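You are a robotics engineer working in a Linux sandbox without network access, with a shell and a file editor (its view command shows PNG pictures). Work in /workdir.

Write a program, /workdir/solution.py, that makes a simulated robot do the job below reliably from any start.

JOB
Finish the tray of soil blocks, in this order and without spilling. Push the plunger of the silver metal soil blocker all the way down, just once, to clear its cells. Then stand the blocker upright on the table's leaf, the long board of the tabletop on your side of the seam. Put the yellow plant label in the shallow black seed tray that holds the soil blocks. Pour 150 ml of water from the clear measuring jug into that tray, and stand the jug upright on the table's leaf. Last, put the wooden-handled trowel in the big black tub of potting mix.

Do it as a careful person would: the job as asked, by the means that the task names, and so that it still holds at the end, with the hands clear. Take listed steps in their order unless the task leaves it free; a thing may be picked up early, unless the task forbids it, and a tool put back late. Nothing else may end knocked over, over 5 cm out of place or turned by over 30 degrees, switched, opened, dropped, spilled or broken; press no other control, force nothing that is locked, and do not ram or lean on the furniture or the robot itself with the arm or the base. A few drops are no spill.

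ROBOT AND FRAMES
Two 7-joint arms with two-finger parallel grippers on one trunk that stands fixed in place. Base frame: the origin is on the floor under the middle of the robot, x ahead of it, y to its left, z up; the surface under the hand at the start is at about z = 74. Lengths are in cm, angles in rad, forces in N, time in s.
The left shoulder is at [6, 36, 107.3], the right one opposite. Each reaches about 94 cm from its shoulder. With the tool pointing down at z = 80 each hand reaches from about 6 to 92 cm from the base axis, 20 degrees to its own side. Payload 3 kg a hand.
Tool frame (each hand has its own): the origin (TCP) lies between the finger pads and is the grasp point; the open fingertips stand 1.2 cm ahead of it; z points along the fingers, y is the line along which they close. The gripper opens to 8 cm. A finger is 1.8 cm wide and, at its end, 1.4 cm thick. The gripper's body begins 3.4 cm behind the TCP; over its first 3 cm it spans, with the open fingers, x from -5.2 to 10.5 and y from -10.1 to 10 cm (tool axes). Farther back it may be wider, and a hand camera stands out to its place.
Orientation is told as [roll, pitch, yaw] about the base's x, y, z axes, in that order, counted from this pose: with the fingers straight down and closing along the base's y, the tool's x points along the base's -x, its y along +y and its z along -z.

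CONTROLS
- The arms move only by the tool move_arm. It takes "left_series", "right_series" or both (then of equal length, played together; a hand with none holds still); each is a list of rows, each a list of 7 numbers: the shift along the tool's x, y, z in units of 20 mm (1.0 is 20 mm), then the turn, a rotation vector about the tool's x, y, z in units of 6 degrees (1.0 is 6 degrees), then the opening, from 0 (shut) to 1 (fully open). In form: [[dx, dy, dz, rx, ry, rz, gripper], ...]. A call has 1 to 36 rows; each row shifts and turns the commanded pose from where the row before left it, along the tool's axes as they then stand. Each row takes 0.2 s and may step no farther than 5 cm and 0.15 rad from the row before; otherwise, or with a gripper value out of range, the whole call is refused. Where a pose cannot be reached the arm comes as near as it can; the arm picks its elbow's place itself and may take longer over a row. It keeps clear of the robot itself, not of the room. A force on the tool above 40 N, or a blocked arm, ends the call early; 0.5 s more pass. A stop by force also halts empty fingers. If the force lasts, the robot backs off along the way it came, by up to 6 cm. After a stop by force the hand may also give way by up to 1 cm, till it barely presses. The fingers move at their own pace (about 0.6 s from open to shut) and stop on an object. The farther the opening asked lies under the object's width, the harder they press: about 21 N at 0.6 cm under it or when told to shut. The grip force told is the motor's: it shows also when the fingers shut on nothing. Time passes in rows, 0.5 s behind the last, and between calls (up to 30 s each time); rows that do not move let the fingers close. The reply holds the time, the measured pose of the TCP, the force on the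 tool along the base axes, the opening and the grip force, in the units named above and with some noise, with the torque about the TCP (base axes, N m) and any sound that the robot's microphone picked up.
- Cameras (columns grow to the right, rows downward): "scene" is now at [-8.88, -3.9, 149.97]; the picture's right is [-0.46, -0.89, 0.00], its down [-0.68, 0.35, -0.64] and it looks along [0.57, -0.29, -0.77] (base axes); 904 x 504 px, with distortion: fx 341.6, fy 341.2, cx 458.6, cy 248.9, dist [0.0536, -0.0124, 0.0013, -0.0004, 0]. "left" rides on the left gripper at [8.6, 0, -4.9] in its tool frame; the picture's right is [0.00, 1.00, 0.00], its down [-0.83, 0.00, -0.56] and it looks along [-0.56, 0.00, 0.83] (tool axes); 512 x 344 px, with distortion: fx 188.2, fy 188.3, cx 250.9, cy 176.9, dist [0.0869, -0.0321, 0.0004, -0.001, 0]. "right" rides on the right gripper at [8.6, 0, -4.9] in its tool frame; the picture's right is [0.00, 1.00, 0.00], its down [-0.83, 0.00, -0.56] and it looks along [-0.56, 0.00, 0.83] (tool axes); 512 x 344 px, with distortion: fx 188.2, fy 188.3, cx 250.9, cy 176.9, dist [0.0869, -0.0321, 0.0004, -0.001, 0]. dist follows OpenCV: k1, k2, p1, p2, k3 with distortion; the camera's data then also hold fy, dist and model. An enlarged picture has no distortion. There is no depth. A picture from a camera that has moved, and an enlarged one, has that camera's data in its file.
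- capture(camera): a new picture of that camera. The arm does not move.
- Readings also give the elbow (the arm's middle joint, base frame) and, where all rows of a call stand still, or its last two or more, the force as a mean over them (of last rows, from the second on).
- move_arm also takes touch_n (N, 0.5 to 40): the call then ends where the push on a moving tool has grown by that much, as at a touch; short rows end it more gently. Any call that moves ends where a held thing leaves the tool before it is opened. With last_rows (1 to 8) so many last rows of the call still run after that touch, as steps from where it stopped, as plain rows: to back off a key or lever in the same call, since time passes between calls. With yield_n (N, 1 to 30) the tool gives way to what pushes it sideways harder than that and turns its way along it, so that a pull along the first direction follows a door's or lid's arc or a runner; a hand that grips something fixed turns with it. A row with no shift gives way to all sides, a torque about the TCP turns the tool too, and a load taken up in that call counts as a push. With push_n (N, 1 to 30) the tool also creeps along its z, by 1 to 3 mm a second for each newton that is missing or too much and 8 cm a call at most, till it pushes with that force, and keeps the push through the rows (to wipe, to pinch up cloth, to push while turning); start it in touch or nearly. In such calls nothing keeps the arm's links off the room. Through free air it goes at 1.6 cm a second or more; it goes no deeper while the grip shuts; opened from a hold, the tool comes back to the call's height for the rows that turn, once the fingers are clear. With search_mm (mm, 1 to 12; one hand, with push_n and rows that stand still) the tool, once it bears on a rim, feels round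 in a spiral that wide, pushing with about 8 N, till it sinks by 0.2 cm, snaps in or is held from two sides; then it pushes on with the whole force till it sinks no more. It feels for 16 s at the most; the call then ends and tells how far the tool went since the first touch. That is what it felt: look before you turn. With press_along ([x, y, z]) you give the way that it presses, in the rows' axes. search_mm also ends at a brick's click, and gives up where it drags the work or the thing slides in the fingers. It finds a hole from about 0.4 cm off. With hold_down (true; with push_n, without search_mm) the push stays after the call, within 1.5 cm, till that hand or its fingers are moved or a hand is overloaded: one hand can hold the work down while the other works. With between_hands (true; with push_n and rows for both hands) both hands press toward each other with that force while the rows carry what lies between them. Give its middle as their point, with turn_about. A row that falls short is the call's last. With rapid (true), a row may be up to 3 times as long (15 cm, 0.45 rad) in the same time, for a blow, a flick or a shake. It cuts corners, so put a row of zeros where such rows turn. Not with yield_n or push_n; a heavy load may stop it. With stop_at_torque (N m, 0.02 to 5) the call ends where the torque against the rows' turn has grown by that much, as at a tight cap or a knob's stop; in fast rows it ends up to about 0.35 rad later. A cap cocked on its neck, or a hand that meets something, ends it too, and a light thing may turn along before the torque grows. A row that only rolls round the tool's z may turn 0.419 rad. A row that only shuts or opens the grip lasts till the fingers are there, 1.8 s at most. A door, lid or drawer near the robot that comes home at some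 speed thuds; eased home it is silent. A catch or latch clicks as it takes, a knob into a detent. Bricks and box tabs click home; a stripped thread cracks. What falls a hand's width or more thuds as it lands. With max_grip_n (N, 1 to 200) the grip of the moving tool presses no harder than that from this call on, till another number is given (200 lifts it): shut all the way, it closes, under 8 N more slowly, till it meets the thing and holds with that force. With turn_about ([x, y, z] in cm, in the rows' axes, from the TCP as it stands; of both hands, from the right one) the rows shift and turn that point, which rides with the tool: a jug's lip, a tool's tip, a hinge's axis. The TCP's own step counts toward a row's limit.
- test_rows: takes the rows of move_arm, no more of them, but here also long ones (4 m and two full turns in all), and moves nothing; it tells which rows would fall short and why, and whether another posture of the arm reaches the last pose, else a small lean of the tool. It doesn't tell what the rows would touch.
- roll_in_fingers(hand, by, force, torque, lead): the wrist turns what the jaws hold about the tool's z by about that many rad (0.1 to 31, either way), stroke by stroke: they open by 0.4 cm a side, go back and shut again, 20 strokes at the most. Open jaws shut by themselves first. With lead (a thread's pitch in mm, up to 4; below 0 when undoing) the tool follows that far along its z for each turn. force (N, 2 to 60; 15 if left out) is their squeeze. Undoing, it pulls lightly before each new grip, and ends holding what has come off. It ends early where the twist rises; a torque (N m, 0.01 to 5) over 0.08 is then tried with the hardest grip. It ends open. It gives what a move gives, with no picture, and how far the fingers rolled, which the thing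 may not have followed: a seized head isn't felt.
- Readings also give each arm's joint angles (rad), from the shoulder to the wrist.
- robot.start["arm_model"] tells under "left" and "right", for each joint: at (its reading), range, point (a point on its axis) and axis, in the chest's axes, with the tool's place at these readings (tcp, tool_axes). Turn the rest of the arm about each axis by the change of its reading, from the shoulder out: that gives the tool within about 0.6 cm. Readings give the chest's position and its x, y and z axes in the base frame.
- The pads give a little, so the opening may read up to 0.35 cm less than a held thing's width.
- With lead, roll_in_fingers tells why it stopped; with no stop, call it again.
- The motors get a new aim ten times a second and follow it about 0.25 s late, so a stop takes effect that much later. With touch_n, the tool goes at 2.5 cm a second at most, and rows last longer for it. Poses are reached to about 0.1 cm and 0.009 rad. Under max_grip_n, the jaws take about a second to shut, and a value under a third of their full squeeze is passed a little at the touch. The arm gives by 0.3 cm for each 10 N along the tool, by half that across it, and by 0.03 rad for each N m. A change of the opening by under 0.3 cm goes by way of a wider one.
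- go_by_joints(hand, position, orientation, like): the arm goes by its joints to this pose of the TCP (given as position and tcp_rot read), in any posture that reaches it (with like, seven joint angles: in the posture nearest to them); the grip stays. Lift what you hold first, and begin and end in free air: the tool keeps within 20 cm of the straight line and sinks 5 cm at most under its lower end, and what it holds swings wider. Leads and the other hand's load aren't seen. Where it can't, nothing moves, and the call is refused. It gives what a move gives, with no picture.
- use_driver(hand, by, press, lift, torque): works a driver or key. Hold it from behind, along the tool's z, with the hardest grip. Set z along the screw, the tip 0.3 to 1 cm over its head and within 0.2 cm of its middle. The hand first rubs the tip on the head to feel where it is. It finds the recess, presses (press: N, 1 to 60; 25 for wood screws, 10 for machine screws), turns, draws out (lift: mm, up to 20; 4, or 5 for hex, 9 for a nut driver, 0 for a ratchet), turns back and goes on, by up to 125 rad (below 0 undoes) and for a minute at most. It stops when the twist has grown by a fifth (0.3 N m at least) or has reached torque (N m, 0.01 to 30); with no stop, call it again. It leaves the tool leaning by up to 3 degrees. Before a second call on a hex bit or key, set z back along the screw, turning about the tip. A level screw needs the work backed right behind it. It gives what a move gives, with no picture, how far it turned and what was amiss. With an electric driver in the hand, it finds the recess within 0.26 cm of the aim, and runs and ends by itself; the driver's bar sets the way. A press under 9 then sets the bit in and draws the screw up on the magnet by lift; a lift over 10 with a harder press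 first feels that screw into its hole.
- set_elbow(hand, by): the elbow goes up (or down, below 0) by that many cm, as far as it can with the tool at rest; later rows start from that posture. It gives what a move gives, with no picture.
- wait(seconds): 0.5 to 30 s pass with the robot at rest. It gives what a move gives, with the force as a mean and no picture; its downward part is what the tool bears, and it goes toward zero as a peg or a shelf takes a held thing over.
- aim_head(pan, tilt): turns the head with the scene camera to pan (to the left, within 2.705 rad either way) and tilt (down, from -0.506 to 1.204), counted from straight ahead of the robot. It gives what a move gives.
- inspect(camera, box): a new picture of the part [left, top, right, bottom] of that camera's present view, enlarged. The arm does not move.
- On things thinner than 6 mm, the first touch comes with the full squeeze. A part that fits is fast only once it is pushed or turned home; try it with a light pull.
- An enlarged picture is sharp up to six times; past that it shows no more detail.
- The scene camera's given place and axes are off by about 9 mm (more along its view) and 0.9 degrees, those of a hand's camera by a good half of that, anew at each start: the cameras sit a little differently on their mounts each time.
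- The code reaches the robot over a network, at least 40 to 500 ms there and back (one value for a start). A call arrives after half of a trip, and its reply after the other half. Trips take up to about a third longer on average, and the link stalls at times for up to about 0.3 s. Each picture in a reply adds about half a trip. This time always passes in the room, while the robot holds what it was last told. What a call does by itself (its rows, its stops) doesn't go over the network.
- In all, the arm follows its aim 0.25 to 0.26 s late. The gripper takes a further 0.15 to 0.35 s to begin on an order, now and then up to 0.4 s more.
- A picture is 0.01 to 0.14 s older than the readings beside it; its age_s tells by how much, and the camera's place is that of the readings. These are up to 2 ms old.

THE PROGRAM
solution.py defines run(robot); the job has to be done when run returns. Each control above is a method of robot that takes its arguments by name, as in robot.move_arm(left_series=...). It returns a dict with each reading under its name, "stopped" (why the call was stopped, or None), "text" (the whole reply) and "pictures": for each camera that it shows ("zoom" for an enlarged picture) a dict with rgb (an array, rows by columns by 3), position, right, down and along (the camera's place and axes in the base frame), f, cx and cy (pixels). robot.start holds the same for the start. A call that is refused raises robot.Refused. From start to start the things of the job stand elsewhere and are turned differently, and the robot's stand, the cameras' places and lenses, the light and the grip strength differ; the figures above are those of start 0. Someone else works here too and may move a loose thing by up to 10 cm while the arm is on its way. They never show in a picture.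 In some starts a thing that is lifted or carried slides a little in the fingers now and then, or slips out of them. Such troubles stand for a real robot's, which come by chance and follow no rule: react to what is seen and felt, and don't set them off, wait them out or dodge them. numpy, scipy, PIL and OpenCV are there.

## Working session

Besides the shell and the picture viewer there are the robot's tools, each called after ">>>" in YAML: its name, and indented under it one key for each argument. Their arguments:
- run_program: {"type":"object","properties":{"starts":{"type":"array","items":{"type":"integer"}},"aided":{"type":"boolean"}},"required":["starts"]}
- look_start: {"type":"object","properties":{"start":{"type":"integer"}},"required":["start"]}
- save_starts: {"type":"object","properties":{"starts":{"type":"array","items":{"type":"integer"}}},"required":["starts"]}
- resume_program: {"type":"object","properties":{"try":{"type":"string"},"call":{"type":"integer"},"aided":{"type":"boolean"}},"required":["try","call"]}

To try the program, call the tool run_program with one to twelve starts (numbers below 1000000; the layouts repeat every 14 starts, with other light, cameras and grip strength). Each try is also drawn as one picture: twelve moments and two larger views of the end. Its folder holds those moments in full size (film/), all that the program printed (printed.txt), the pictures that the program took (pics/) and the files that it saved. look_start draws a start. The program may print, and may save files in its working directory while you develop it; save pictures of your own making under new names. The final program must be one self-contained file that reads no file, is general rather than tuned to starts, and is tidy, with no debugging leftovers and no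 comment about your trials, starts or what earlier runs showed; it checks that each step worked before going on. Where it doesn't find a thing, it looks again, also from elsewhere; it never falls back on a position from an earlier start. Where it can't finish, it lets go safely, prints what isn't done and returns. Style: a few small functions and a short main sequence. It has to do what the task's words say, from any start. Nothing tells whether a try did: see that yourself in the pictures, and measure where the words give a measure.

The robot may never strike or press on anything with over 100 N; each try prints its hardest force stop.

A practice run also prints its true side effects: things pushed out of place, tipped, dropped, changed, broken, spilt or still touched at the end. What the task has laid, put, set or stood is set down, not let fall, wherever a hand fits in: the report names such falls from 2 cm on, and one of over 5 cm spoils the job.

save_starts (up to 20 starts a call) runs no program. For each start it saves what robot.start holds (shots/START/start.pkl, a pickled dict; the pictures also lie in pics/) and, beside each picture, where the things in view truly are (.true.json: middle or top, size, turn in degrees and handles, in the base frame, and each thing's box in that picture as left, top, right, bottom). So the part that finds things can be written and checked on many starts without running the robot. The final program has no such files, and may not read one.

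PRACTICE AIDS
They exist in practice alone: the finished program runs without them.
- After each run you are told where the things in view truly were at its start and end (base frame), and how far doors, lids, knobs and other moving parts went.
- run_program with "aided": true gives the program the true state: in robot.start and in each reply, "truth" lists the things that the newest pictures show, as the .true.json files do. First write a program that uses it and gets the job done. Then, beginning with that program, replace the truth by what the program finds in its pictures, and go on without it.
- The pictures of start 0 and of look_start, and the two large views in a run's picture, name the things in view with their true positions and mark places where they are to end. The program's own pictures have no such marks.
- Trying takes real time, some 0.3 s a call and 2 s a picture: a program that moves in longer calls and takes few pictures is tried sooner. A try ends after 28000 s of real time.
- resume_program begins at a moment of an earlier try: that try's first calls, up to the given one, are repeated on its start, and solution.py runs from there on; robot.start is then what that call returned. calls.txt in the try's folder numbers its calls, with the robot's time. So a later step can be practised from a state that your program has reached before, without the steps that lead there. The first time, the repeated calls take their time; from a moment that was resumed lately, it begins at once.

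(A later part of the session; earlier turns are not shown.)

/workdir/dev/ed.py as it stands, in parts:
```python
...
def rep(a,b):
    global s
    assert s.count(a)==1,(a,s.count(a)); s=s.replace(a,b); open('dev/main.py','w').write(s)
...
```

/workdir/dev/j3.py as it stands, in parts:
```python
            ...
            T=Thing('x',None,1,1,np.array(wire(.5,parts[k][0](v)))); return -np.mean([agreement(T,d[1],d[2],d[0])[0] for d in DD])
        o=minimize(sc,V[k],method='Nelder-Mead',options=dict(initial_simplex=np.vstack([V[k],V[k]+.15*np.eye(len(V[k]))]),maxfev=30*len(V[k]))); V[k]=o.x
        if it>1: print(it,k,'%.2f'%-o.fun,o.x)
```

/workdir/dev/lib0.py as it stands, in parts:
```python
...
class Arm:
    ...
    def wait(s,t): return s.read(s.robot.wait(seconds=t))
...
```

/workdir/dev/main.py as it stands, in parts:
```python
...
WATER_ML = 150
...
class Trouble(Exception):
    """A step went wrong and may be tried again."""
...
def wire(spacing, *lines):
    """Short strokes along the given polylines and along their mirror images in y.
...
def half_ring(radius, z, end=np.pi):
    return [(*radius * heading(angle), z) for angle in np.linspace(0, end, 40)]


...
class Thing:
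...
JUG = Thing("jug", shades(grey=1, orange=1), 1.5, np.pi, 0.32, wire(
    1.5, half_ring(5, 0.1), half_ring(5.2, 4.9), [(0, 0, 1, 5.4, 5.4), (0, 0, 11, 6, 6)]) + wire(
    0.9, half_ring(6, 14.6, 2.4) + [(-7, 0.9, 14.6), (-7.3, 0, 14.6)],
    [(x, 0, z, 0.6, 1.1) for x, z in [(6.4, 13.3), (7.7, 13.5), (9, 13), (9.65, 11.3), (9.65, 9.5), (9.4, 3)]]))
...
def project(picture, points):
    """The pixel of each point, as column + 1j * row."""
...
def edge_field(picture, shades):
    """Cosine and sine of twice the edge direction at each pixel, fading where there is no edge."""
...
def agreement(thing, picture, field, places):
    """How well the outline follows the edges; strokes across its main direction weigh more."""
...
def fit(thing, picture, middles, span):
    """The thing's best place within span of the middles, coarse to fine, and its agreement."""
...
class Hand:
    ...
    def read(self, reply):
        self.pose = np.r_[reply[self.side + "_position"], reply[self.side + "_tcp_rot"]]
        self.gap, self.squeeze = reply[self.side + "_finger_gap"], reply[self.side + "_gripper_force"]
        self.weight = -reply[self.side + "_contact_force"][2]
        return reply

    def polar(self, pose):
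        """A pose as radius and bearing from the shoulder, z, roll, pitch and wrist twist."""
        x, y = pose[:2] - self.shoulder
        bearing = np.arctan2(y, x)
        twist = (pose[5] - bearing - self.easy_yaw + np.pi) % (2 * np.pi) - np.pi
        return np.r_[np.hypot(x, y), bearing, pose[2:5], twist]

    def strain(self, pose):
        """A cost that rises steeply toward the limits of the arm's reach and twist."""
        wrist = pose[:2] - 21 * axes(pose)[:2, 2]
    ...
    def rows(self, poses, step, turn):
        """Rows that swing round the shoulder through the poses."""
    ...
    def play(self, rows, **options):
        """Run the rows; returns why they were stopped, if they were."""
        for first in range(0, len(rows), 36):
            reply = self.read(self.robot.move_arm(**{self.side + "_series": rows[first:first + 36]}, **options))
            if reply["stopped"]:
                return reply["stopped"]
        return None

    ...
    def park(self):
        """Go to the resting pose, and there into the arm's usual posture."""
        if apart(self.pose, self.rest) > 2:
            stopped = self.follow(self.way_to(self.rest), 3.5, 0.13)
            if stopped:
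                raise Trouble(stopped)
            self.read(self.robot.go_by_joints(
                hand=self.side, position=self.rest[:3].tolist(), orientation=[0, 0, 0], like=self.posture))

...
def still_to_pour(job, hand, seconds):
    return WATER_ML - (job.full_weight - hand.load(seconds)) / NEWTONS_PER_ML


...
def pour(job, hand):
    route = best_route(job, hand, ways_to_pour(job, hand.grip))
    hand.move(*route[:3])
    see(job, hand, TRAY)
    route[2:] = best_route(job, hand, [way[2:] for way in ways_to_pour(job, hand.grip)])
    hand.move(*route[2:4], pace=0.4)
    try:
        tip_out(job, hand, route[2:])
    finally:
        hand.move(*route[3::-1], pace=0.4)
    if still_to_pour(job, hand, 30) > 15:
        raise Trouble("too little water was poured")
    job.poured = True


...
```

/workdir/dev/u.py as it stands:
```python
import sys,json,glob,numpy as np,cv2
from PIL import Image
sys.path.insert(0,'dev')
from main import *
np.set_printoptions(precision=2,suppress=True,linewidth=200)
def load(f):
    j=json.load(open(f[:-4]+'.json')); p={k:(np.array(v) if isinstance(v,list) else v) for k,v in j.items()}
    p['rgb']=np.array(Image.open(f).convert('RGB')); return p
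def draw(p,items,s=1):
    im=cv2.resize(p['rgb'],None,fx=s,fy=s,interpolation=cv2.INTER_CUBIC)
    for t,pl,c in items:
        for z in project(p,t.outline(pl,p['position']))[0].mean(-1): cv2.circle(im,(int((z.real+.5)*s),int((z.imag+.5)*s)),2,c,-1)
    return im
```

```bash
cd /workdir && cat > dev/level.py <<'E'
import sys,os
sys.path.insert(0,'dev')
from u import *
BARE=Thing("jug", JUG.shades, 1.5, np.pi, 0.3, wire(
    1.5, half_ring(5, 0.1), [(0, 0, 1, 5.4, 5.4), (0, 0, 11, 6, 6)]) + wire(
    0.9, half_ring(6, 14.6, 2.4) + [(-7, 0.9, 14.6), (-7.3, 0, 14.6)],
    [(x, 0, z, 0.6, 1.1) for x, z in [(6.4, 13.3), (7.7, 13.5), (9, 13), (9.65, 11.3), (9.65, 9.5), (9.4, 3)]]))
def rad(z): return 5.2+(z-4.9)*0.06
def vol(z0,z1):
    zs=np.linspace(z0,z1,50); return np.mean(np.pi*rad(zs)**2)*(z1-z0)
tiles=[]
for run in sys.argv[1:]:
    out=[]
    for f in sorted(glob.glob(f'runs/{run}/pics/*t.png')):
        p=load(f)
        if not 99.5<p['position'][2]<102.5 or p['along'][2]>-0.8: continue
        # tool point
        xdir=-np.r_[p['along'][:2],0]; xdir/=np.linalg.norm(xdir)
        tcp=p['position']-8.6*xdir
        if tcp[0]>62: continue
        pl,s=fit(BARE,p,np.r_[tcp[:2],74,0],(12,12,0,np.pi))
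        if s<0.3: continue
        field=edge_field(p,JUG.shades); zs=np.arange(1.2,8,0.05); best=[]
        for z in zs:
            R=Thing('r',JUG.shades,0.1,0,0,wire(0.4,half_ring(rad(z),z)))
            g=np.array([pl+[a,b,0,0] for a in (-.1,0,.1) for b in (-.1,0,.1)])
            best.append(agreement(R,p,field,g).max())
        z=zs[np.argmax(best)]; out.append((os.path.basename(f),round(float(s),2),round(z,2),round(float(max(best)),2)))
        R=Thing('r',JUG.shades,0.1,0,0,wire(2,half_ring(rad(z),z)))
        im=draw(p,[(R,pl,(0,255,0))],2); c=project(p,pl[:3]+[0,0,3])*2
        im=cv2.copyMakeBorder(im,150,150,150,150,0); x,y=int(c.real),int(c.imag)
        t=im[y:y+300,x:x+300].copy(); cv2.putText(t,f'{run[-3:]} {os.path.basename(f)[:3]} z={z:.2f}',(4,18),0,0.6,(255,255,255),2); tiles.append(t)
    print(run,out, 'ml',round(vol(out[-1][2],out[0][2])) if len(out)>1 else None,flush=True)
while len(tiles)%6: tiles.append(tiles[0]*0)
Image.fromarray(np.vstack([np.hstack(tiles[i:i+6]) for i in range(0,len(tiles),6)])).save('/tmp/lv.png')
E
time python3 dev/level.py $(ls runs | grep ^039)
```

```text
039_start166 [('126_left.png', 0.45, np.float64(5.35), 0.9), ('192_left.png', 0.45, np.float64(3.3), 0.9)] ml 172
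039_start167 [('144_left.png', 0.41, np.float64(4.65), 0.88), ('203_left.png', 0.42, np.float64(2.8), 0.93)] ml 153
039_start168 [('147_left.png', 0.33, np.float64(1.2), 0.77), ('210_left.png', 0.35, np.float64(3.85), 0.91)] ml -213
039_start169 [('165_left.png', 0.42, np.float64(4.1), 0.93), ('168_left.png', 0.36, np.float64(4.25), 0.91), ('221_left.png', 0.36, np.float64(2.45), 0.94)] ml 135
039_start170 [('146_left.png', 0.4, np.float64(4.9), 0.79), ('209_left.png', 0.45, np.float64(2.95), 0.92)] ml 162
039_start171 [('125_left.png', 0.4, np.float64(5.2), 0.8), ('183_left.png', 0.37, np.float64(3.65), 0.94)] ml 130
039_start172 [('125_left.png', 0.46, np.float64(4.8), 0.88)] ml None
039_start173 [('172_left.png', 0.45, np.float64(4.7), 0.89), ('230_left.png', 0.41, np.float64(2.85), 0.92)] ml 153
039_start174 [('130_left.png', 0.34, np.float64(1.8), 0.59), ('183_left.png', 0.34, np.float64(2.5), 0.87), ('281_left.png', 0.36, np.float64(2.35), 0.92)] ml -44
039_start175 [('124_left.png', 0.42, np.float64(5.15), 0.74), ('186_left.png', 0.42, np.float64(3.6), 0.9)] ml 130
039_start177 [('124_left.png', 0.49, np.float64(5.15), 0.89), ('182_left.png', 0.47, np.float64(3.25), 0.93)] ml 159
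039_start179 [('187_left.png', 0.47, np.float64(5.15), 0.85), ('248_left.png', 0.51, np.float64(3.25), 0.9)] ml 159
real	0m30.652s
user	0m28.760s
sys	0m2.131s
```

View /tmp/lv.png

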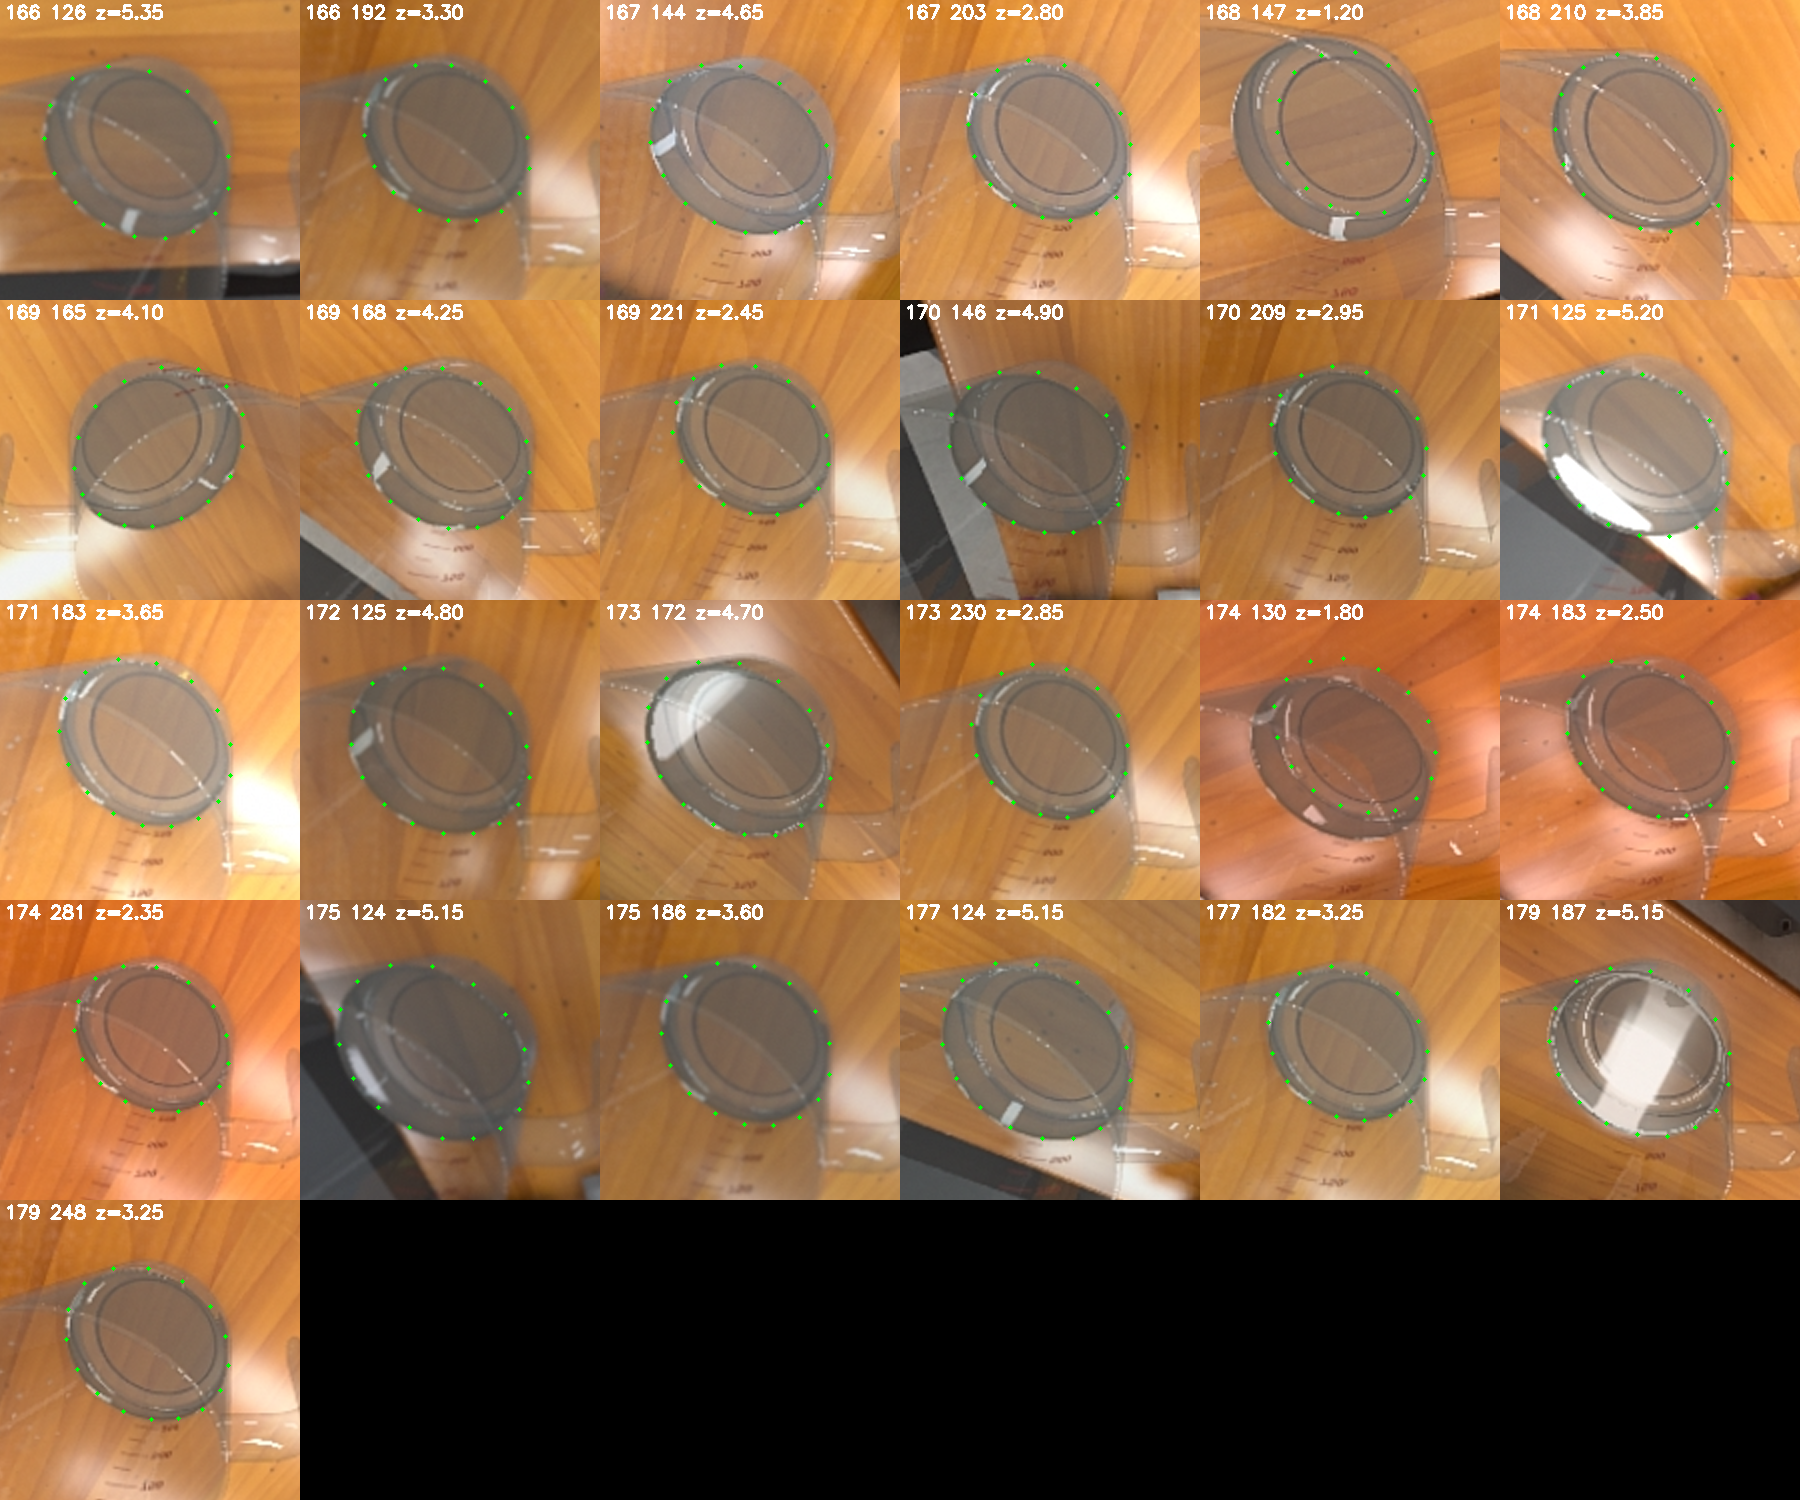

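```bash
cd /workdir && cat > dev/level.py <<'E'
import sys,os
sys.path.insert(0,'dev')
from u import *
from scipy.optimize import minimize
from scipy.ndimage import map_coordinates, gaussian_filter
BARE=Thing("jug", JUG.shades, 1.5, np.pi, 0.3, wire(
    1.5, half_ring(5, 0.1), [(0, 0, 1, 5.4, 5.4), (0, 0, 11, 6, 6)]) + wire(
    0.9, half_ring(6, 14.6, 2.4) + [(-7, 0.9, 14.6), (-7.3, 0, 14.6)],
    [(x, 0, z, 0.6, 1.1) for x, z in [(6.4, 13.3), (7.7, 13.5), (9, 13), (9.65, 11.3), (9.65, 9.5), (9.4, 3)]]))
A=np.linspace(0,2*np.pi,180,endpoint=False)
def ring(p,im,x,y,z,r):
    q=project(p,np.c_[x+r*np.cos(A),y+r*np.sin(A),np.full(len(A),74+z)])
    return map_coordinates(im,[q.imag,q.real],order=1)
def rad(z): return 5.2+(z-4.9)*0.06
def vol(z0,z1):
    zs=np.linspace(z0,z1,50); return np.mean(np.pi*rad(zs)**2)*(z1-z0)
tiles=[]
for run in sys.argv[1:]:
    out=[]
    for f in sorted(glob.glob(f'runs/{run}/pics/*t.png')):
        p=load(f)
        if not 99.5<p['position'][2]<102.5 or p['along'][2]>-0.8: continue
        xdir=-np.r_[p['along'][:2],0]; xdir/=np.linalg.norm(xdir)
        tcp=p['position']-8.6*xdir
        if tcp[0]>62: continue
        pl,s=fit(BARE,p,np.r_[tcp[:2],74,0],(12,12,0,np.pi))
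        if s<0.3: continue
        rgb=np.float64(p['rgb']); g=gaussian_filter(rgb.mean(-1),0.5); red=gaussian_filter(np.log(rgb[...,0]+rgb[...,1]*0.5+10),0.6)
        def dark(v): 
            x,y,r=v; return -np.tanh((ring(p,g,x,y,0.4,r-.3)+ring(p,g,x,y,0.4,r+.3)-2*ring(p,g,x,y,0.4,r))/25).mean()
        c=min(([pl[0]+a,pl[1]+b,r] for a in np.arange(-.9,1,.1) for b in np.arange(-.9,1,.1) for r in np.arange(3.9,4.7,.1)),key=dark)
        x,y,r=minimize(dark,c,method='Nelder-Mead',options=dict(initial_simplex=c+np.vstack([np.zeros(3),np.eye(3)*.05]))).x
        def edge(v):
            z,R=v; return -np.tanh((ring(p,red,x,y,z,R+.15)-ring(p,red,x,y,z,R-.15))/0.25).mean()
        c=min(([z,rad(z)+d] for z in np.arange(1.2,8,.05) for d in np.arange(-.4,.41,.1)),key=edge)
        o=minimize(edge,c,method='Nelder-Mead',options=dict(initial_simplex=c+np.vstack([np.zeros(2),np.eye(2)*.05]))); z,R=o.x
        out.append((os.path.basename(f)[:3],*[round(float(v),2) for v in (r,z,R,-o.fun)]))
        T=Thing('r',JUG.shades,0.1,0,0,wire(2,half_ring(R,z),half_ring(r,0.4))); pl=np.r_[x,y,74,0]
        im=draw(p,[(T,pl,(0,255,0))],2); c=project(p,pl[:3]+[0,0,3])*2
        im=cv2.copyMakeBorder(im,120,120,120,120,0); x,y=int(c.real),int(c.imag)
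        t=im[y:y+240,x:x+240].copy(); cv2.putText(t,f'{run[-3:]} {os.path.basename(f)[:3]} z={z:.2f}',(4,18),0,0.6,(255,255,255),2); tiles.append(t)
    print(run,out, 'ml',round(np.pi*((out[0][3]+out[-1][3])/2)**2*(out[0][2]-out[-1][2])) if len(out)>1 else None,flush=True)
while len(tiles)%7: tiles.append(tiles[0]*0)
Image.fromarray(np.vstack([np.hstack(tiles[i:i+7]) for i in range(0,len(tiles),7)])).save('/tmp/lv.png')
E
time python3 dev/level.py $(ls runs | grep ^039)
```

```text
039_start166 [('126', 4.22, 4.09, 5.42, 0.51), ('192', 4.14, 2.72, 5.09, 0.49)] ml 119
039_start167 [('144', 4.1, 3.89, 5.29, 0.56), ('203', 4.02, 2.65, 4.98, 0.57)] ml 103
039_start168 [('147', 4.37, 4.33, 5.56, 0.65), ('210', 4.26, 2.89, 5.28, 0.65)] ml 133
039_start169 [('165', 4.02, 4.03, 5.13, 0.62), ('168', 4.01, 3.9, 5.19, 0.61), ('221', 3.96, 2.65, 4.91, 0.57)] ml 109
039_start170 [('146', 4.08, 3.9, 5.33, 0.52), ('209', 4.03, 2.64, 4.98, 0.6)] ml 105
039_start171 [('125', 4.24, 4.03, 5.44, 0.2), ('183', 4.19, 2.83, 5.16, 0.53)] ml 106
039_start172 [('125', 4.12, 4.05, 5.26, 0.51)] ml None
039_start173 [('172', 4.09, 3.88, 5.27, 0.54), ('230', 4.02, 2.74, 4.98, 0.58)] ml 94
039_start174 [('130', 4.08, 4.09, 5.14, 0.67), ('183', 3.95, 2.85, 4.96, 0.62), ('281', 3.97, 2.74, 4.89, 0.59)] ml 107
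039_start175 [('124', 4.22, 4.02, 5.4, 0.25), ('186', 4.16, 2.78, 5.14, 0.5)] ml 108
039_start177 [('124', 4.2, 4.0, 5.41, 0.55), ('182', 4.12, 2.76, 5.09, 0.52)] ml 107
039_start179 [('187', 4.27, 4.21, 4.96, 0.42), ('248', 4.12, 2.73, 5.09, 0.51)] ml 117
real	0m43.329s
user	0m41.809s
sys	0m2.098s
```

View /tmp/lv.png

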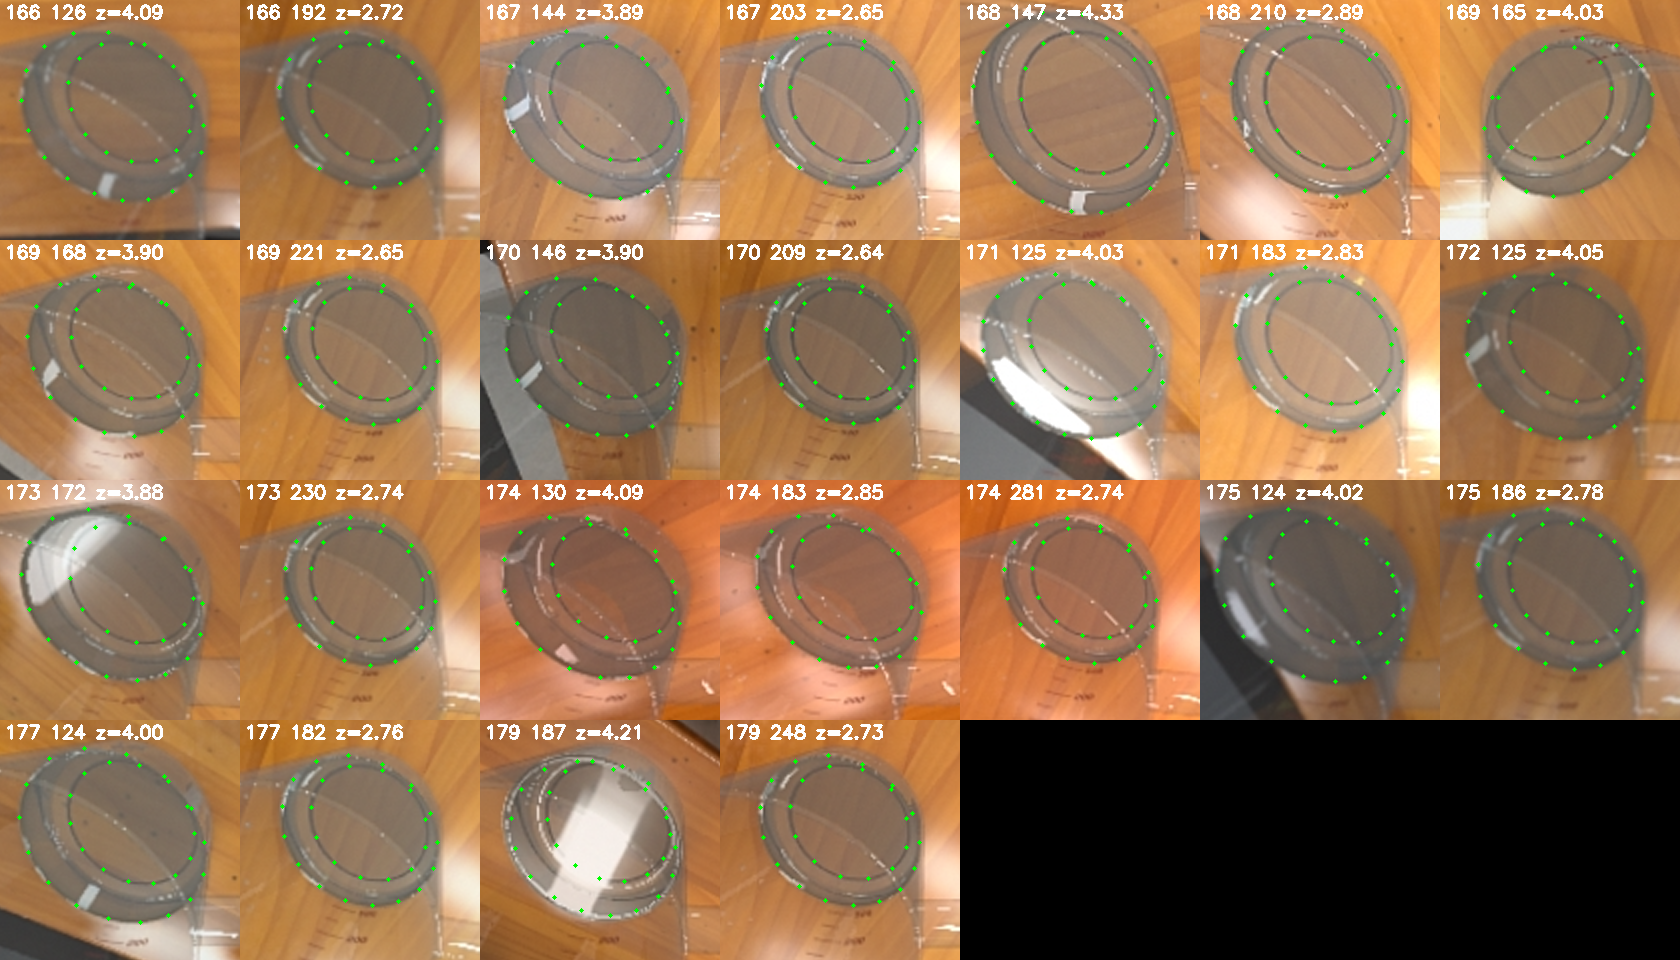

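```bash
cd /workdir && cat mk mke sp; cat dev/spy.py; grep -il "force" runs/*/printed.txt | head -40; ls runs | tr '\n' ' '
```

```text
#!/bin/bash
cat dev/main.py dev/spy.py dev/hook.py > solution.py; python3 -c "import solution" && rm -rf __pycache__
#!/bin/bash
cat dev/main.py dev/spy.py dev/hook.py dev/$1.py > solution.py; python3 -c "import solution" && rm -rf __pycache__
#!/bin/bash
# sp run from to [width]
awk "/$2/,/$3/" runs/$1/spy.txt | sed -e 's/stops so far[^|]*//' -e 's/\(\.[0-9][0-9]\)[0-9]/\1/g' -e 's/, / /g' | grep -v "every row" | grep -v " wait " | cut -c1-${4:-150}

import pickle as _pk, time as _tm
class Spy:
    """dev only: logs calls, truth changes"""
    def __init__(s,robot):
        s._r=robot; s.start=robot.start; s.Refused=robot.Refused; s.T={}; s.log=[]; s.n=0; s.note(robot.start,'start',{})
    def out(s,*a): print(*a,file=open('spy.txt','a'))
    def note(s,r,name,kw):
        for t in r.get('truth') or []:
            if t['name'] in ('soil block','plastic plant pot') or (t['name']=='plant label' and t['centre'][0]>70 and t['centre'][1]>45): continue
            o=s.T.get(t['name']); s.T[t['name']]=t
            if o and 'centre' in t and 'yaw' in t and (np.linalg.norm(np.subtract(o['centre'],t['centre']))>.25 or abs(o['tilt']-t['tilt'])>1):
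                s.out('      TRUE',t['name'],t['centre'],t['yaw'],t['tilt'])
        if r.get('pictures'):
            s.log.append((s.n,name,kw,{k:{a:b for a,b in p.items() if a!='rgb'} for k,p in r['pictures'].items()},dict(s.T),{k:v for k,v in r.items() if k.endswith(('position','tcp_rot'))}))
            _pk.dump(s.log,open('log.pkl','wb'))
    def __getattr__(s,name):
        f=getattr(s._r,name)
        def call(**kw):
            r=f(**kw); s.n+=1
            if name in('move_arm','wait','go_by_joints'):
                h=s.h='left' if 'left_series' in kw else 'right' if 'right_series' in kw else kw.get('hand') or s.h
                extra=[l for l in r['text'].split('\n') if not l.startswith(('time_s','left_','right_','chest','head','left joints','right joints'))]
                s.out('  #%d'%s.n,name[:4],h[0],r['time_s'],r[h+'_position'],r[h+'_tcp_rot'],r.get(h+'_mean force') or r[h+'_contact_force'],'gap',r[h+'_finger_gap'],r[h+'_gripper_force'],'q',[round(v,1) for v in r[h+'_joint angles']],' | '.join(extra)[:130])
            elif name=='test_rows': s.out('  #%d'%s.n,r['text'][:200])
            s.note(r,name,kw)
            return r
        return call
runs/002_start2/printed.txt
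runs/004_start2/printed.txt
runs/006_start2/printed.txt
runs/008_start2/printed.txt
runs/009_start2/printed.txt
runs/010_start0/printed.txt
runs/010_start1/printed.txt
runs/010_start11/printed.txt
runs/010_start6/printed.txt
runs/035_start161/printed.txt
002_start2 003_start2 004_start2 005_start2 006_start2 007_start2 008_start2 009_start2 010_start0 010_start1 010_start11 010_start6 011_start14 012_start28 012_start29 012_start30 012_start31 012_start32 012_start33 012_start34 013_start35 013_start36 013_start37 013_start38 013_start39 013_start40 013_start41 014_start42 014_start43 014_start44 014_start45 014_start46 014_start47 014_start48 014_start49 014_start50 014_start51 014_start52 014_start53 015_start112 015_start113 016_start112 016_start113 017_start114 017_start115 017_start116 017_start117 017_start118 017_start119 017_start120 017_start121 017_start122 017_start123 017_start124 017_start125 018_start114 019_start119 019_start123 020_start113 020_start123 021_start126 021_start137 022_start127 022_start128 022_start129 022_start130 022_start131 022_start132 022_start133 022_start134 022_start135 022_start136 022_start138 022_start139 023_start135 024_start135 025_start135 026_start135 027_start131 028_start128 028_start129 028_start131 028_start132 028_start135 028_start137 028_start141 028_start153 029_start142 030_start142 031_start142 031_start143 031_start145 031_start149 032_start154 032_start155 032_start156 032_start157 032_start158 032_start159 032_start160 032_start161 032_start162 032_start163 032_start164 032_start165 033_start162 034_start162 035_start161 036_start128 036_start152 036_start161 036_start163 036_start165 037_start163 038_start163 039_start166 039_start167 039_start168 039_start169 039_start170 039_start171 039_start172 039_start173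 039_start174 039_start175 039_start177 039_start179 
```

```bash
cd /workdir && grep -i "force\|stopp" runs/0[23]*/spy.txt | grep -vi "touch" | cut -c1-330 | sed 's/ q \[[^]]*\]//' | head -40; echo; cat runs/035_start161/printed.txt; for r in 166 168 170 172 174; do sed -n 17,32p runs/039_start$r/calls.txt | tr '\n' ';'; echo; done
```

```text
runs/020_start113/spy.txt:  #22 move l 60.9 [38.58, 67.96, 97.77] [0.002, 0.004, 0.007] [0.1, -0.2, -6.5] gap 0.55 43.8 stopped in row 24 (left hand): the force on the tool changed by as much as was asked; the commanded pose now lies on the row's lin
runs/020_start123/spy.txt:  #22 move l 62.4 [39.3, 85.0, 97.69] [-0.002, -0.003, -0.03] [0.0, 0.0, -6.1] gap 0.61 37.5 stopped in row 23 (left hand): the force on the tool changed by as much as was asked; the commanded pose now lies on the row's lin
runs/021_start126/spy.txt:  #15 move l 40.5 [69.27, 1.63, 101.43] [0.0, 0.0, 0.009] [-0.7, 1.0, 2.0] gap 0.0 30.0 stopped in row 26 (left hand): the force on the tool changed by as much as was asked; the commanded pose now lies on the row's lin
runs/021_start126/spy.txt:  #39 move l 107.2 [36.77, 63.58, 97.53] [0.003, 0.002, -0.012] [-0.4, -0.1, -7.3] gap 0.63 39.7 stopped in row 24 (left hand): the force on the tool changed by as much as was asked; the commanded pose now lies on the row's lin
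runs/021_start126/spy.txt:  #52 move r 135.4 [27.69, 17.75, 75.52] [0.0, 0.6, 2.061] [-0.3, -0.4, -0.5] gap 5.99 0.3 stopped in row 32 (right hand): the force on the tool changed by as much as was asked; the commanded pose now lies on the row's li
runs/021_start126/spy.txt:  #73 move r 179.9 [36.08, 14.83, 75.22] [0.0, 0.0, 1.611] [0.6, -0.5, 0.3] gap 4.75 0.0 stopped in row 34 (right hand): the force on the tool changed by as much as was asked; the commanded pose now lies on the row's li
runs/021_start126/spy.txt:  #93 move r 226.0 [68.19, 3.96, 75.7] [0.006, -0.005, 1.508] [0.4, 0.4, -0.7] gap 1.66 40.4 stopped in row 12 (right hand): the force on the tool changed by as much as was asked; the commanded pose now lies on the row's li
runs/021_start126/spy.txt:  #151 move l 593.1 [43.95, 33.4, 85.77] [-0.012, 0.002, -1.576] [-0.8, 0.4, -4.5] gap 4.79 36.7 stopped in row 22 (left hand): the force on the tool changed by as much as was asked; the commanded pose now lies on the row's lin
runs/021_start126/spy.txt:  #166 move r 629.5 [32.04, -34.71, 75.42] [0.002, 0.248, -0.005] [-1.1, -0.1, 0.9] gap 4.77 0.1 stopped in row 34 (right hand): the force on the tool changed by as much as was asked; the commanded pose now lies on the row's li
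runs/021_start126/spy.txt:  #174 move r 653.3 [69.57, -34.08, 83.85] [-0.004, 0.243, -0.038] [-1.1, 0.1, 0.4] gap 0.87 39.6 stopped in row 18 (right hand): the force on the tool changed by as much as was asked; the commanded pose now lies on the row's li
runs/021_start137/spy.txt:  #15 move l 37.2 [69.21, 22.04, 101.46] [0.0, 0.0, -0.01] [0.2, 0.1, 2.2] gap 0.01 26.3 stopped in row 25 (left hand): the force on the tool changed by as much as was asked; the commanded pose now lies on the row's lin
runs/021_start137/spy.txt:  #39 move l 99.4 [35.5, 83.5, 97.36] [0.002, 0.0, 0.003] [0.8, -1.0, -3.9] gap 0.62 33.9 stopped in row 24 (left hand): the force on the tool changed by as much as was asked; the commanded pose now lies on the row's lin
runs/021_start137/spy.txt:  #61 move r 131.5 [22.86, 23.52, 75.51] [0.0, 0.602, 0.658] [0.5, 0.6, -0.1] gap 6.0 0.0 stopped in row 34 (right hand): the force on the tool changed by as much as was asked; the commanded pose now lies on the row's li
runs/021_start137/spy.txt:  #90 move r 172.4 [29.34, 22.78, 78.2] [-0.009, 0.614, -2.431] [0.0, -0.2, 0.4] gap 6.0 0.1 the right forearm leant on something, up to 55 N | hardest press of base, trunk or arm so far: 54 N | stops so far: 1 | stopped in
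runs/021_start137/spy.txt:  #93 move r 176.5 [30.54, 24.21, 78.66] [-0.021, 0.623, -2.435] [-0.6, -1.5, -0.3] gap 0.02 25.6 the right forearm leant on something, up to 46 N | hardest press of base, trunk or arm so far: 54 N | stops so far: 2 | stopped in
runs/021_start137/spy.txt:  #108 move l 213.5 [30.1, 24.59, 75.26] [-0.004, 0.0, -1.832] [-1.2, -0.6, 1.0] gap 4.79 0.1 hardest press of base, trunk or arm so far: 54 N | stops so far: 2 | stopped in row 34 (left hand): the force on the tool changed 
runs/021_start137/spy.txt:  #129 move l 265.6 [67.7, 20.78, 75.69] [-0.002, 0.0, -1.639] [0.1, 0.6, 0.4] gap 1.67 34.4 hardest press of base, trunk or arm so far: 54 N | stops so far: 2 | stopped in row 12 (left hand): the force on the tool changed 
runs/021_start137/spy.txt:  #182 move l 568.0 [43.31, 53.39, 85.87] [-0.005, -0.006, -1.564] [-0.1, 0.6, -4.6] gap 4.77 31.1 hardest press of base, trunk or arm so far: 54 N | stops so far: 2 | stopped in row 20 (left hand): the force on the tool changed 
runs/021_start137/spy.txt:  #197 move r 607.2 [32.11, -14.48, 75.26] [0.004, 0.002, -0.004] [0.5, 0.2, -0.5] gap 4.84 0.1 hardest press of base, trunk or arm so far: 54 N | stops so far: 2 | stopped in row 34 (right hand): the force on the tool changed
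runs/021_start137/spy.txt:  #204 move r 628.3 [69.53, -14.23, 83.76] [0.0, 0.0, -0.033] [-1.1, -0.2, -0.9] gap 0.91 33.9 hardest press of base, trunk or arm so far: 54 N | stops so far: 2 | stopped in row 19 (right hand): the force on the tool changed
runs/022_start127/spy.txt:  #15 move l 37.6 [74.16, 6.74, 101.45] [-0.002, 0.005, 0.002] [-0.3, 0.3, 2.7] gap 0.01 30.3 stopped in row 27 (left hand): the force on the tool changed by as much as was asked; the commanded pose now lies on the row's lin
runs/022_start127/spy.txt:  #39 move l 100.0 [39.87, 71.5, 97.56] [-0.002, 0.0, -0.012] [-0.4, -0.6, -6.4] gap 0.6 43.3 stopped in row 23 (left hand): the force on the tool changed by as much as was asked; the commanded pose now lies on the row's lin
runs/022_start127/spy.txt:  #54 move l 128.3 [44.6, 44.24, 75.23] [-0.002, 0.004, -2.115] [0.1, -0.2, -0.4] gap 4.76 0.1 stopped in row 33 (left hand): the force on the tool changed by as much as was asked; the commanded pose now lies on the row's lin
runs/022_start127/spy.txt:  #76 move l 180.8 [72.93, 5.72, 75.73] [0.0, 0.002, -1.647] [-0.2, 0.9, -0.4] gap 1.69 42.5 stopped in row 12 (left hand): the force on the tool changed by as much as was asked; the commanded pose now lies on the row's lin
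runs/022_start127/spy.txt:  #138 move l 547.4 [47.27, 41.12, 85.88] [-0.014, -0.005, -1.574] [0.4, 0.6, -3.2] gap 4.77 38.4 stopped in row 21 (left hand): the force on the tool changed by as much as was asked; the commanded pose now lies on the row's lin
runs/022_start127/spy.txt:  #153 move r 582.0 [37.33, -29.73, 75.23] [0.0, -0.002, 0.012] [-1.2, -0.2, 2.1] gap 4.81 0.0 stopped in row 36 (right hand): the force on the tool changed by as much as was asked; the commanded pose now lies on the row's li
runs/022_start127/spy.txt:  #161 move r 604.3 [74.23, -29.22, 83.7] [-0.002, -0.005, -0.033] [0.5, 0.0, -0.5] gap 0.85 43.0 stopped in row 18 (right hand): the force on the tool changed by as much as was asked; the commanded pose now lies on the row's li
runs/022_start128/spy.txt:  #15 move l 37.0 [74.35, 11.64, 101.44] [0.0, 0.0, 0.0] [-1.0, -0.2, 2.9] gap 0.01 31.0 stopped in row 28 (left hand): the force on the tool changed by as much as was asked; the commanded pose now lies on the row's lin
runs/022_start128/spy.txt:  #38 move l 92.1 [40.14, 16.68, 97.39] [-0.003, 0.0, -0.05] [-0.9, 0.6, -4.8] gap 0.61 40.4 stopped in row 25 (left hand): the force on the tool changed by as much as was asked; the commanded pose now lies on the row's lin
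runs/022_start129/spy.txt:  #15 move l 38.4 [69.33, 11.84, 101.4] [-0.002, -0.002, -0.007] [0.2, -0.1, 3.0] gap 0.0 27.0 stopped in row 28 (left hand): the force on the tool changed by as much as was asked; the commanded pose now lies on the row's lin
runs/022_start129/spy.txt:  #39 move l 100.9 [35.51, 72.06, 97.53] [-0.003, -0.004, -0.01] [0.7, -0.3, -4.9] gap 0.63 35.7 stopped in row 24 (left hand): the force on the tool changed by as much as was asked; the commanded pose now lies on the row's lin
runs/022_start129/spy.txt:  #54 move l 129.6 [31.15, 14.65, 75.26] [0.002, 0.0, -1.551] [-0.3, -0.8, -0.4] gap 4.82 0.1 stops so far: 1, the hardest at 40 N | stopped in row 33 (left hand): the force on the tool passed its limit at 40 N (the readings
runs/022_start129/spy.txt:  #75 move l 183.3 [68.26, 10.66, 75.7] [-0.003, -0.003, -1.643] [0.5, -0.1, 1.2] gap 1.67 35.0 stops so far: 1, the hardest at 40 N | stopped in row 12 (left hand): the force on the tool changed by as much as was asked; the c
runs/022_start129/spy.txt:  #110 move l 281.5 [34.03, -13.27, 86.17] [0.0, 0.0, 0.873] [1.0, -0.9, -2.0] gap 4.79 33.4 stops so far: 1, the hardest at 40 N | stopped in row 20 (left hand): the force on the tool changed by as much as was asked; the c
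runs/022_start130/spy.txt:  #15 move l 39.1 [69.37, 11.72, 101.37] [-0.002, -0.004, -0.002] [0.3, 0.2, 3.2] gap 0.0 22.2 stopped in row 27 (left hand): the force on the tool changed by as much as was asked; the commanded pose now lies on the row's lin
runs/022_start130/spy.txt:  #39 move l 103.0 [35.41, 74.23, 97.45] [-0.002, 0.0, -0.024] [0.5, -0.2, -5.7] gap 0.61 30.7 stopped in row 24 (left hand): the force on the tool changed by as much as was asked; the commanded pose now lies on the row's lin
runs/022_start130/spy.txt:  #54 move l 133.2 [38.13, 43.58, 75.23] [0.003, 0.004, -0.923] [0.1, 0.0, 0.7] gap 4.77 0.0 stopped in row 34 (left hand): the force on the tool changed by as much as was asked; the commanded pose now lies on the row's lin
runs/022_start130/spy.txt:  #75 move l 187.8 [68.25, 10.64, 75.7] [0.002, 0.0, -1.635] [-0.4, 0.3, 0.1] gap 1.68 31.4 stopped in row 13 (left hand): the force on the tool changed by as much as was asked; the commanded pose now lies on the row's lin
runs/022_start130/spy.txt:  #127 move l 504.9 [42.68, 44.08, 86.59] [-0.002, 0.003, -1.59] [0.8, 0.2, -3.6] gap 4.77 28.7 stopped in row 18 (left hand): the force on the tool changed by as much as was asked; the commanded pose now lies on the row's lin
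runs/022_start130/spy.txt:  #142 move r 541.5 [31.69, -24.55, 75.41] [-0.002, 0.243, 0.007] [-0.3, -0.6, 0.3] gap 4.84 0.1 stops so far: 1, the hardest at 40 N | stopped in row 33 (right hand): the force on the tool passed its limit at 40 N (the reading

{'stopped': None, 'right_position': [30.28, -24.49, 75.46], 'right_tcp_rot': [-0.004, 0.249, 0.002], 'right_contact_force': [0.2, 0.7, 1.5], 'right_mean force': [-0.15, 0.02, -0.01], 'right_moment': [0.02, -0.11, -0.02], 'right_finger_gap': 2.1, 'right_gripper_force': 37.1, 'right_joint angles': [-0.042, 0.258, 0.372, 2.922, -0.073, 0.22, 0.401], 'right_elbow': [21.53, -33.85, 136.0]}
lay_trowel: the fingers missed the trowel
lay_trowel: the fingers missed the trowel
17 42.7 s capture;18 43.7 s test_rows;19 44.8 s move_arm;20 47.1 s move_arm;21 54.1 s move_arm;22 54.5 s capture;23 57.9 s move_arm;24 60.4 s move_arm;25 64.7 s move_arm;26 69.0 s move_arm;27 72.8 s move_arm;28 74.9 s move_arm;29 75.3 s capture;30 81.2 s move_arm;31 82.4 s go_by_joints;32 83.8 s aim_head;
17 45.9 s capture;18 47.1 s test_rows;19 48.4 s move_arm;20 51.0 s move_arm;21 58.5 s move_arm;22 59.0 s capture;23 62.5 s move_arm;24 65.1 s move_arm;25 69.5 s move_arm;26 73.9 s move_arm;27 77.6 s move_arm;28 80.0 s move_arm;29 80.5 s capture;30 87.5 s move_arm;31 88.7 s go_by_joints;32 90.2 s aim_head;
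17 36.6 s capture;18 37.2 s test_rows;19 37.9 s move_arm;20 39.9 s move_arm;21 46.8 s move_arm;22 46.8 s capture;23 49.7 s move_arm;24 51.8 s move_arm;25 55.8 s move_arm;26 59.8 s move_arm;27 62.9 s move_arm;28 65.0 s move_arm;29 65.1 s capture;30 70.5 s move_arm;31 71.3 s go_by_joints;32 72.4 s aim_head;
17 37.0 s capture;18 37.5 s test_rows;19 38.3 s move_arm;20 40.7 s move_arm;21 47.7 s move_arm;22 47.8 s capture;23 50.7 s move_arm;24 52.9 s move_arm;25 56.9 s move_arm;26 60.9 s move_arm;27 64.1 s move_arm;28 65.9 s move_arm;29 66.0 s capture;30 71.4 s move_arm;31 72.2 s go_by_joints;32 73.3 s aim_head;
17 38.5 s capture;18 39.3 s test_rows;19 40.4 s move_arm;20 42.7 s move_arm;21 49.8 s move_arm;22 50.1 s capture;23 53.2 s move_arm;24 55.5 s move_arm;25 59.6 s move_arm;26 63.8 s move_arm;27 67.1 s move_arm;28 69.3 s move_arm;29 69.5 s capture;30 75.2 s move_arm;31 76.2 s go_by_joints;32 77.4 s aim_head;
```

```bash
cd /workdir && cp dev/main.py dev/main_v5.py && cat dev/ed.py && python3 - <<'E'
import sys; sys.path.insert(0,'dev')
from ed import *
rep('''        return reply

    def polar(self, pose):''','''        return reply

    def order(self, control, **arguments):
        """Use a control and take its readings; the arm may have moved even if the call is refused."""
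        try:
            return self.read(control(**arguments))
        except self.robot.Refused:
            self.read(self.robot.wait(seconds=0.5))
            raise

    def polar(self, pose):''')
rep('''reply = self.read(self.robot.move_arm(**{self.side + "_series": rows[first:first + 36]}, **options))''',
    '''reply = self.order(self.robot.move_arm, **{self.side + "_series": rows[first:first + 36]}, **options)''')
rep('''            self.read(self.robot.go_by_joints(
                hand=self.side, position=self.rest[:3].tolist(), orientation=[0, 0, 0], like=self.posture))''',
'''            self.order(self.robot.go_by_joints,
                       hand=self.side, position=self.rest[:3].tolist(), orientation=[0, 0, 0], like=self.posture)''')
rep('''    if still_to_pour(job, hand, 30) > 15:
        raise Trouble("too little water was poured")
    job.poured = True
''','''    lacking = still_to_pour(job, hand, 30)
    if lacking > 15:
        raise Trouble("too little water was poured")
    job.poured = True
    print(f"Poured {WATER_ML - lacking:.0f} ml.")
''')
E
diff dev/main_v5.py dev/main.py; cp dev/main.py solution.py; python3 -c "import solution"; rm -rf __pycache__
```

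```text
s=open('dev/main.py').read()
def rep(a,b):
    global s
    assert s.count(a)==1,(a,s.count(a)); s=s.replace(a,b); open('dev/main.py','w').write(s)
def between(a,b,new):
    global s
    i=s.index(a); j=s.index(b,i); s=s[:i]+new+s[j:]; open('dev/main.py','w').write(s)
282a283,290
>     def order(self, control, **arguments):
>         """Use a control and take its readings; the arm may have moved even if the call is refused."""
>         try:
>             return self.read(control(**arguments))
>         except self.robot.Refused:
>             self.read(self.robot.wait(seconds=0.5))
>             raise
> 
314c322
<             reply = self.read(self.robot.move_arm(**{self.side + "_series": rows[first:first + 36]}, **options))
---
>             reply = self.order(self.robot.move_arm, **{self.side + "_series": rows[first:first + 36]}, **options)
357,358c365,366
<             self.read(self.robot.go_by_joints(
<                 hand=self.side, position=self.rest[:3].tolist(), orientation=[0, 0, 0], like=self.posture))
---
>             self.order(self.robot.go_by_joints,
>                        hand=self.side, position=self.rest[:3].tolist(), orientation=[0, 0, 0], like=self.posture)
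792c800,801
<     if still_to_pour(job, hand, 30) > 15:
---
>     lacking = still_to_pour(job, hand, 30)
>     if lacking > 15:
794a804
>     print(f"Poured {WATER_ML - lacking:.0f} ml.")
```

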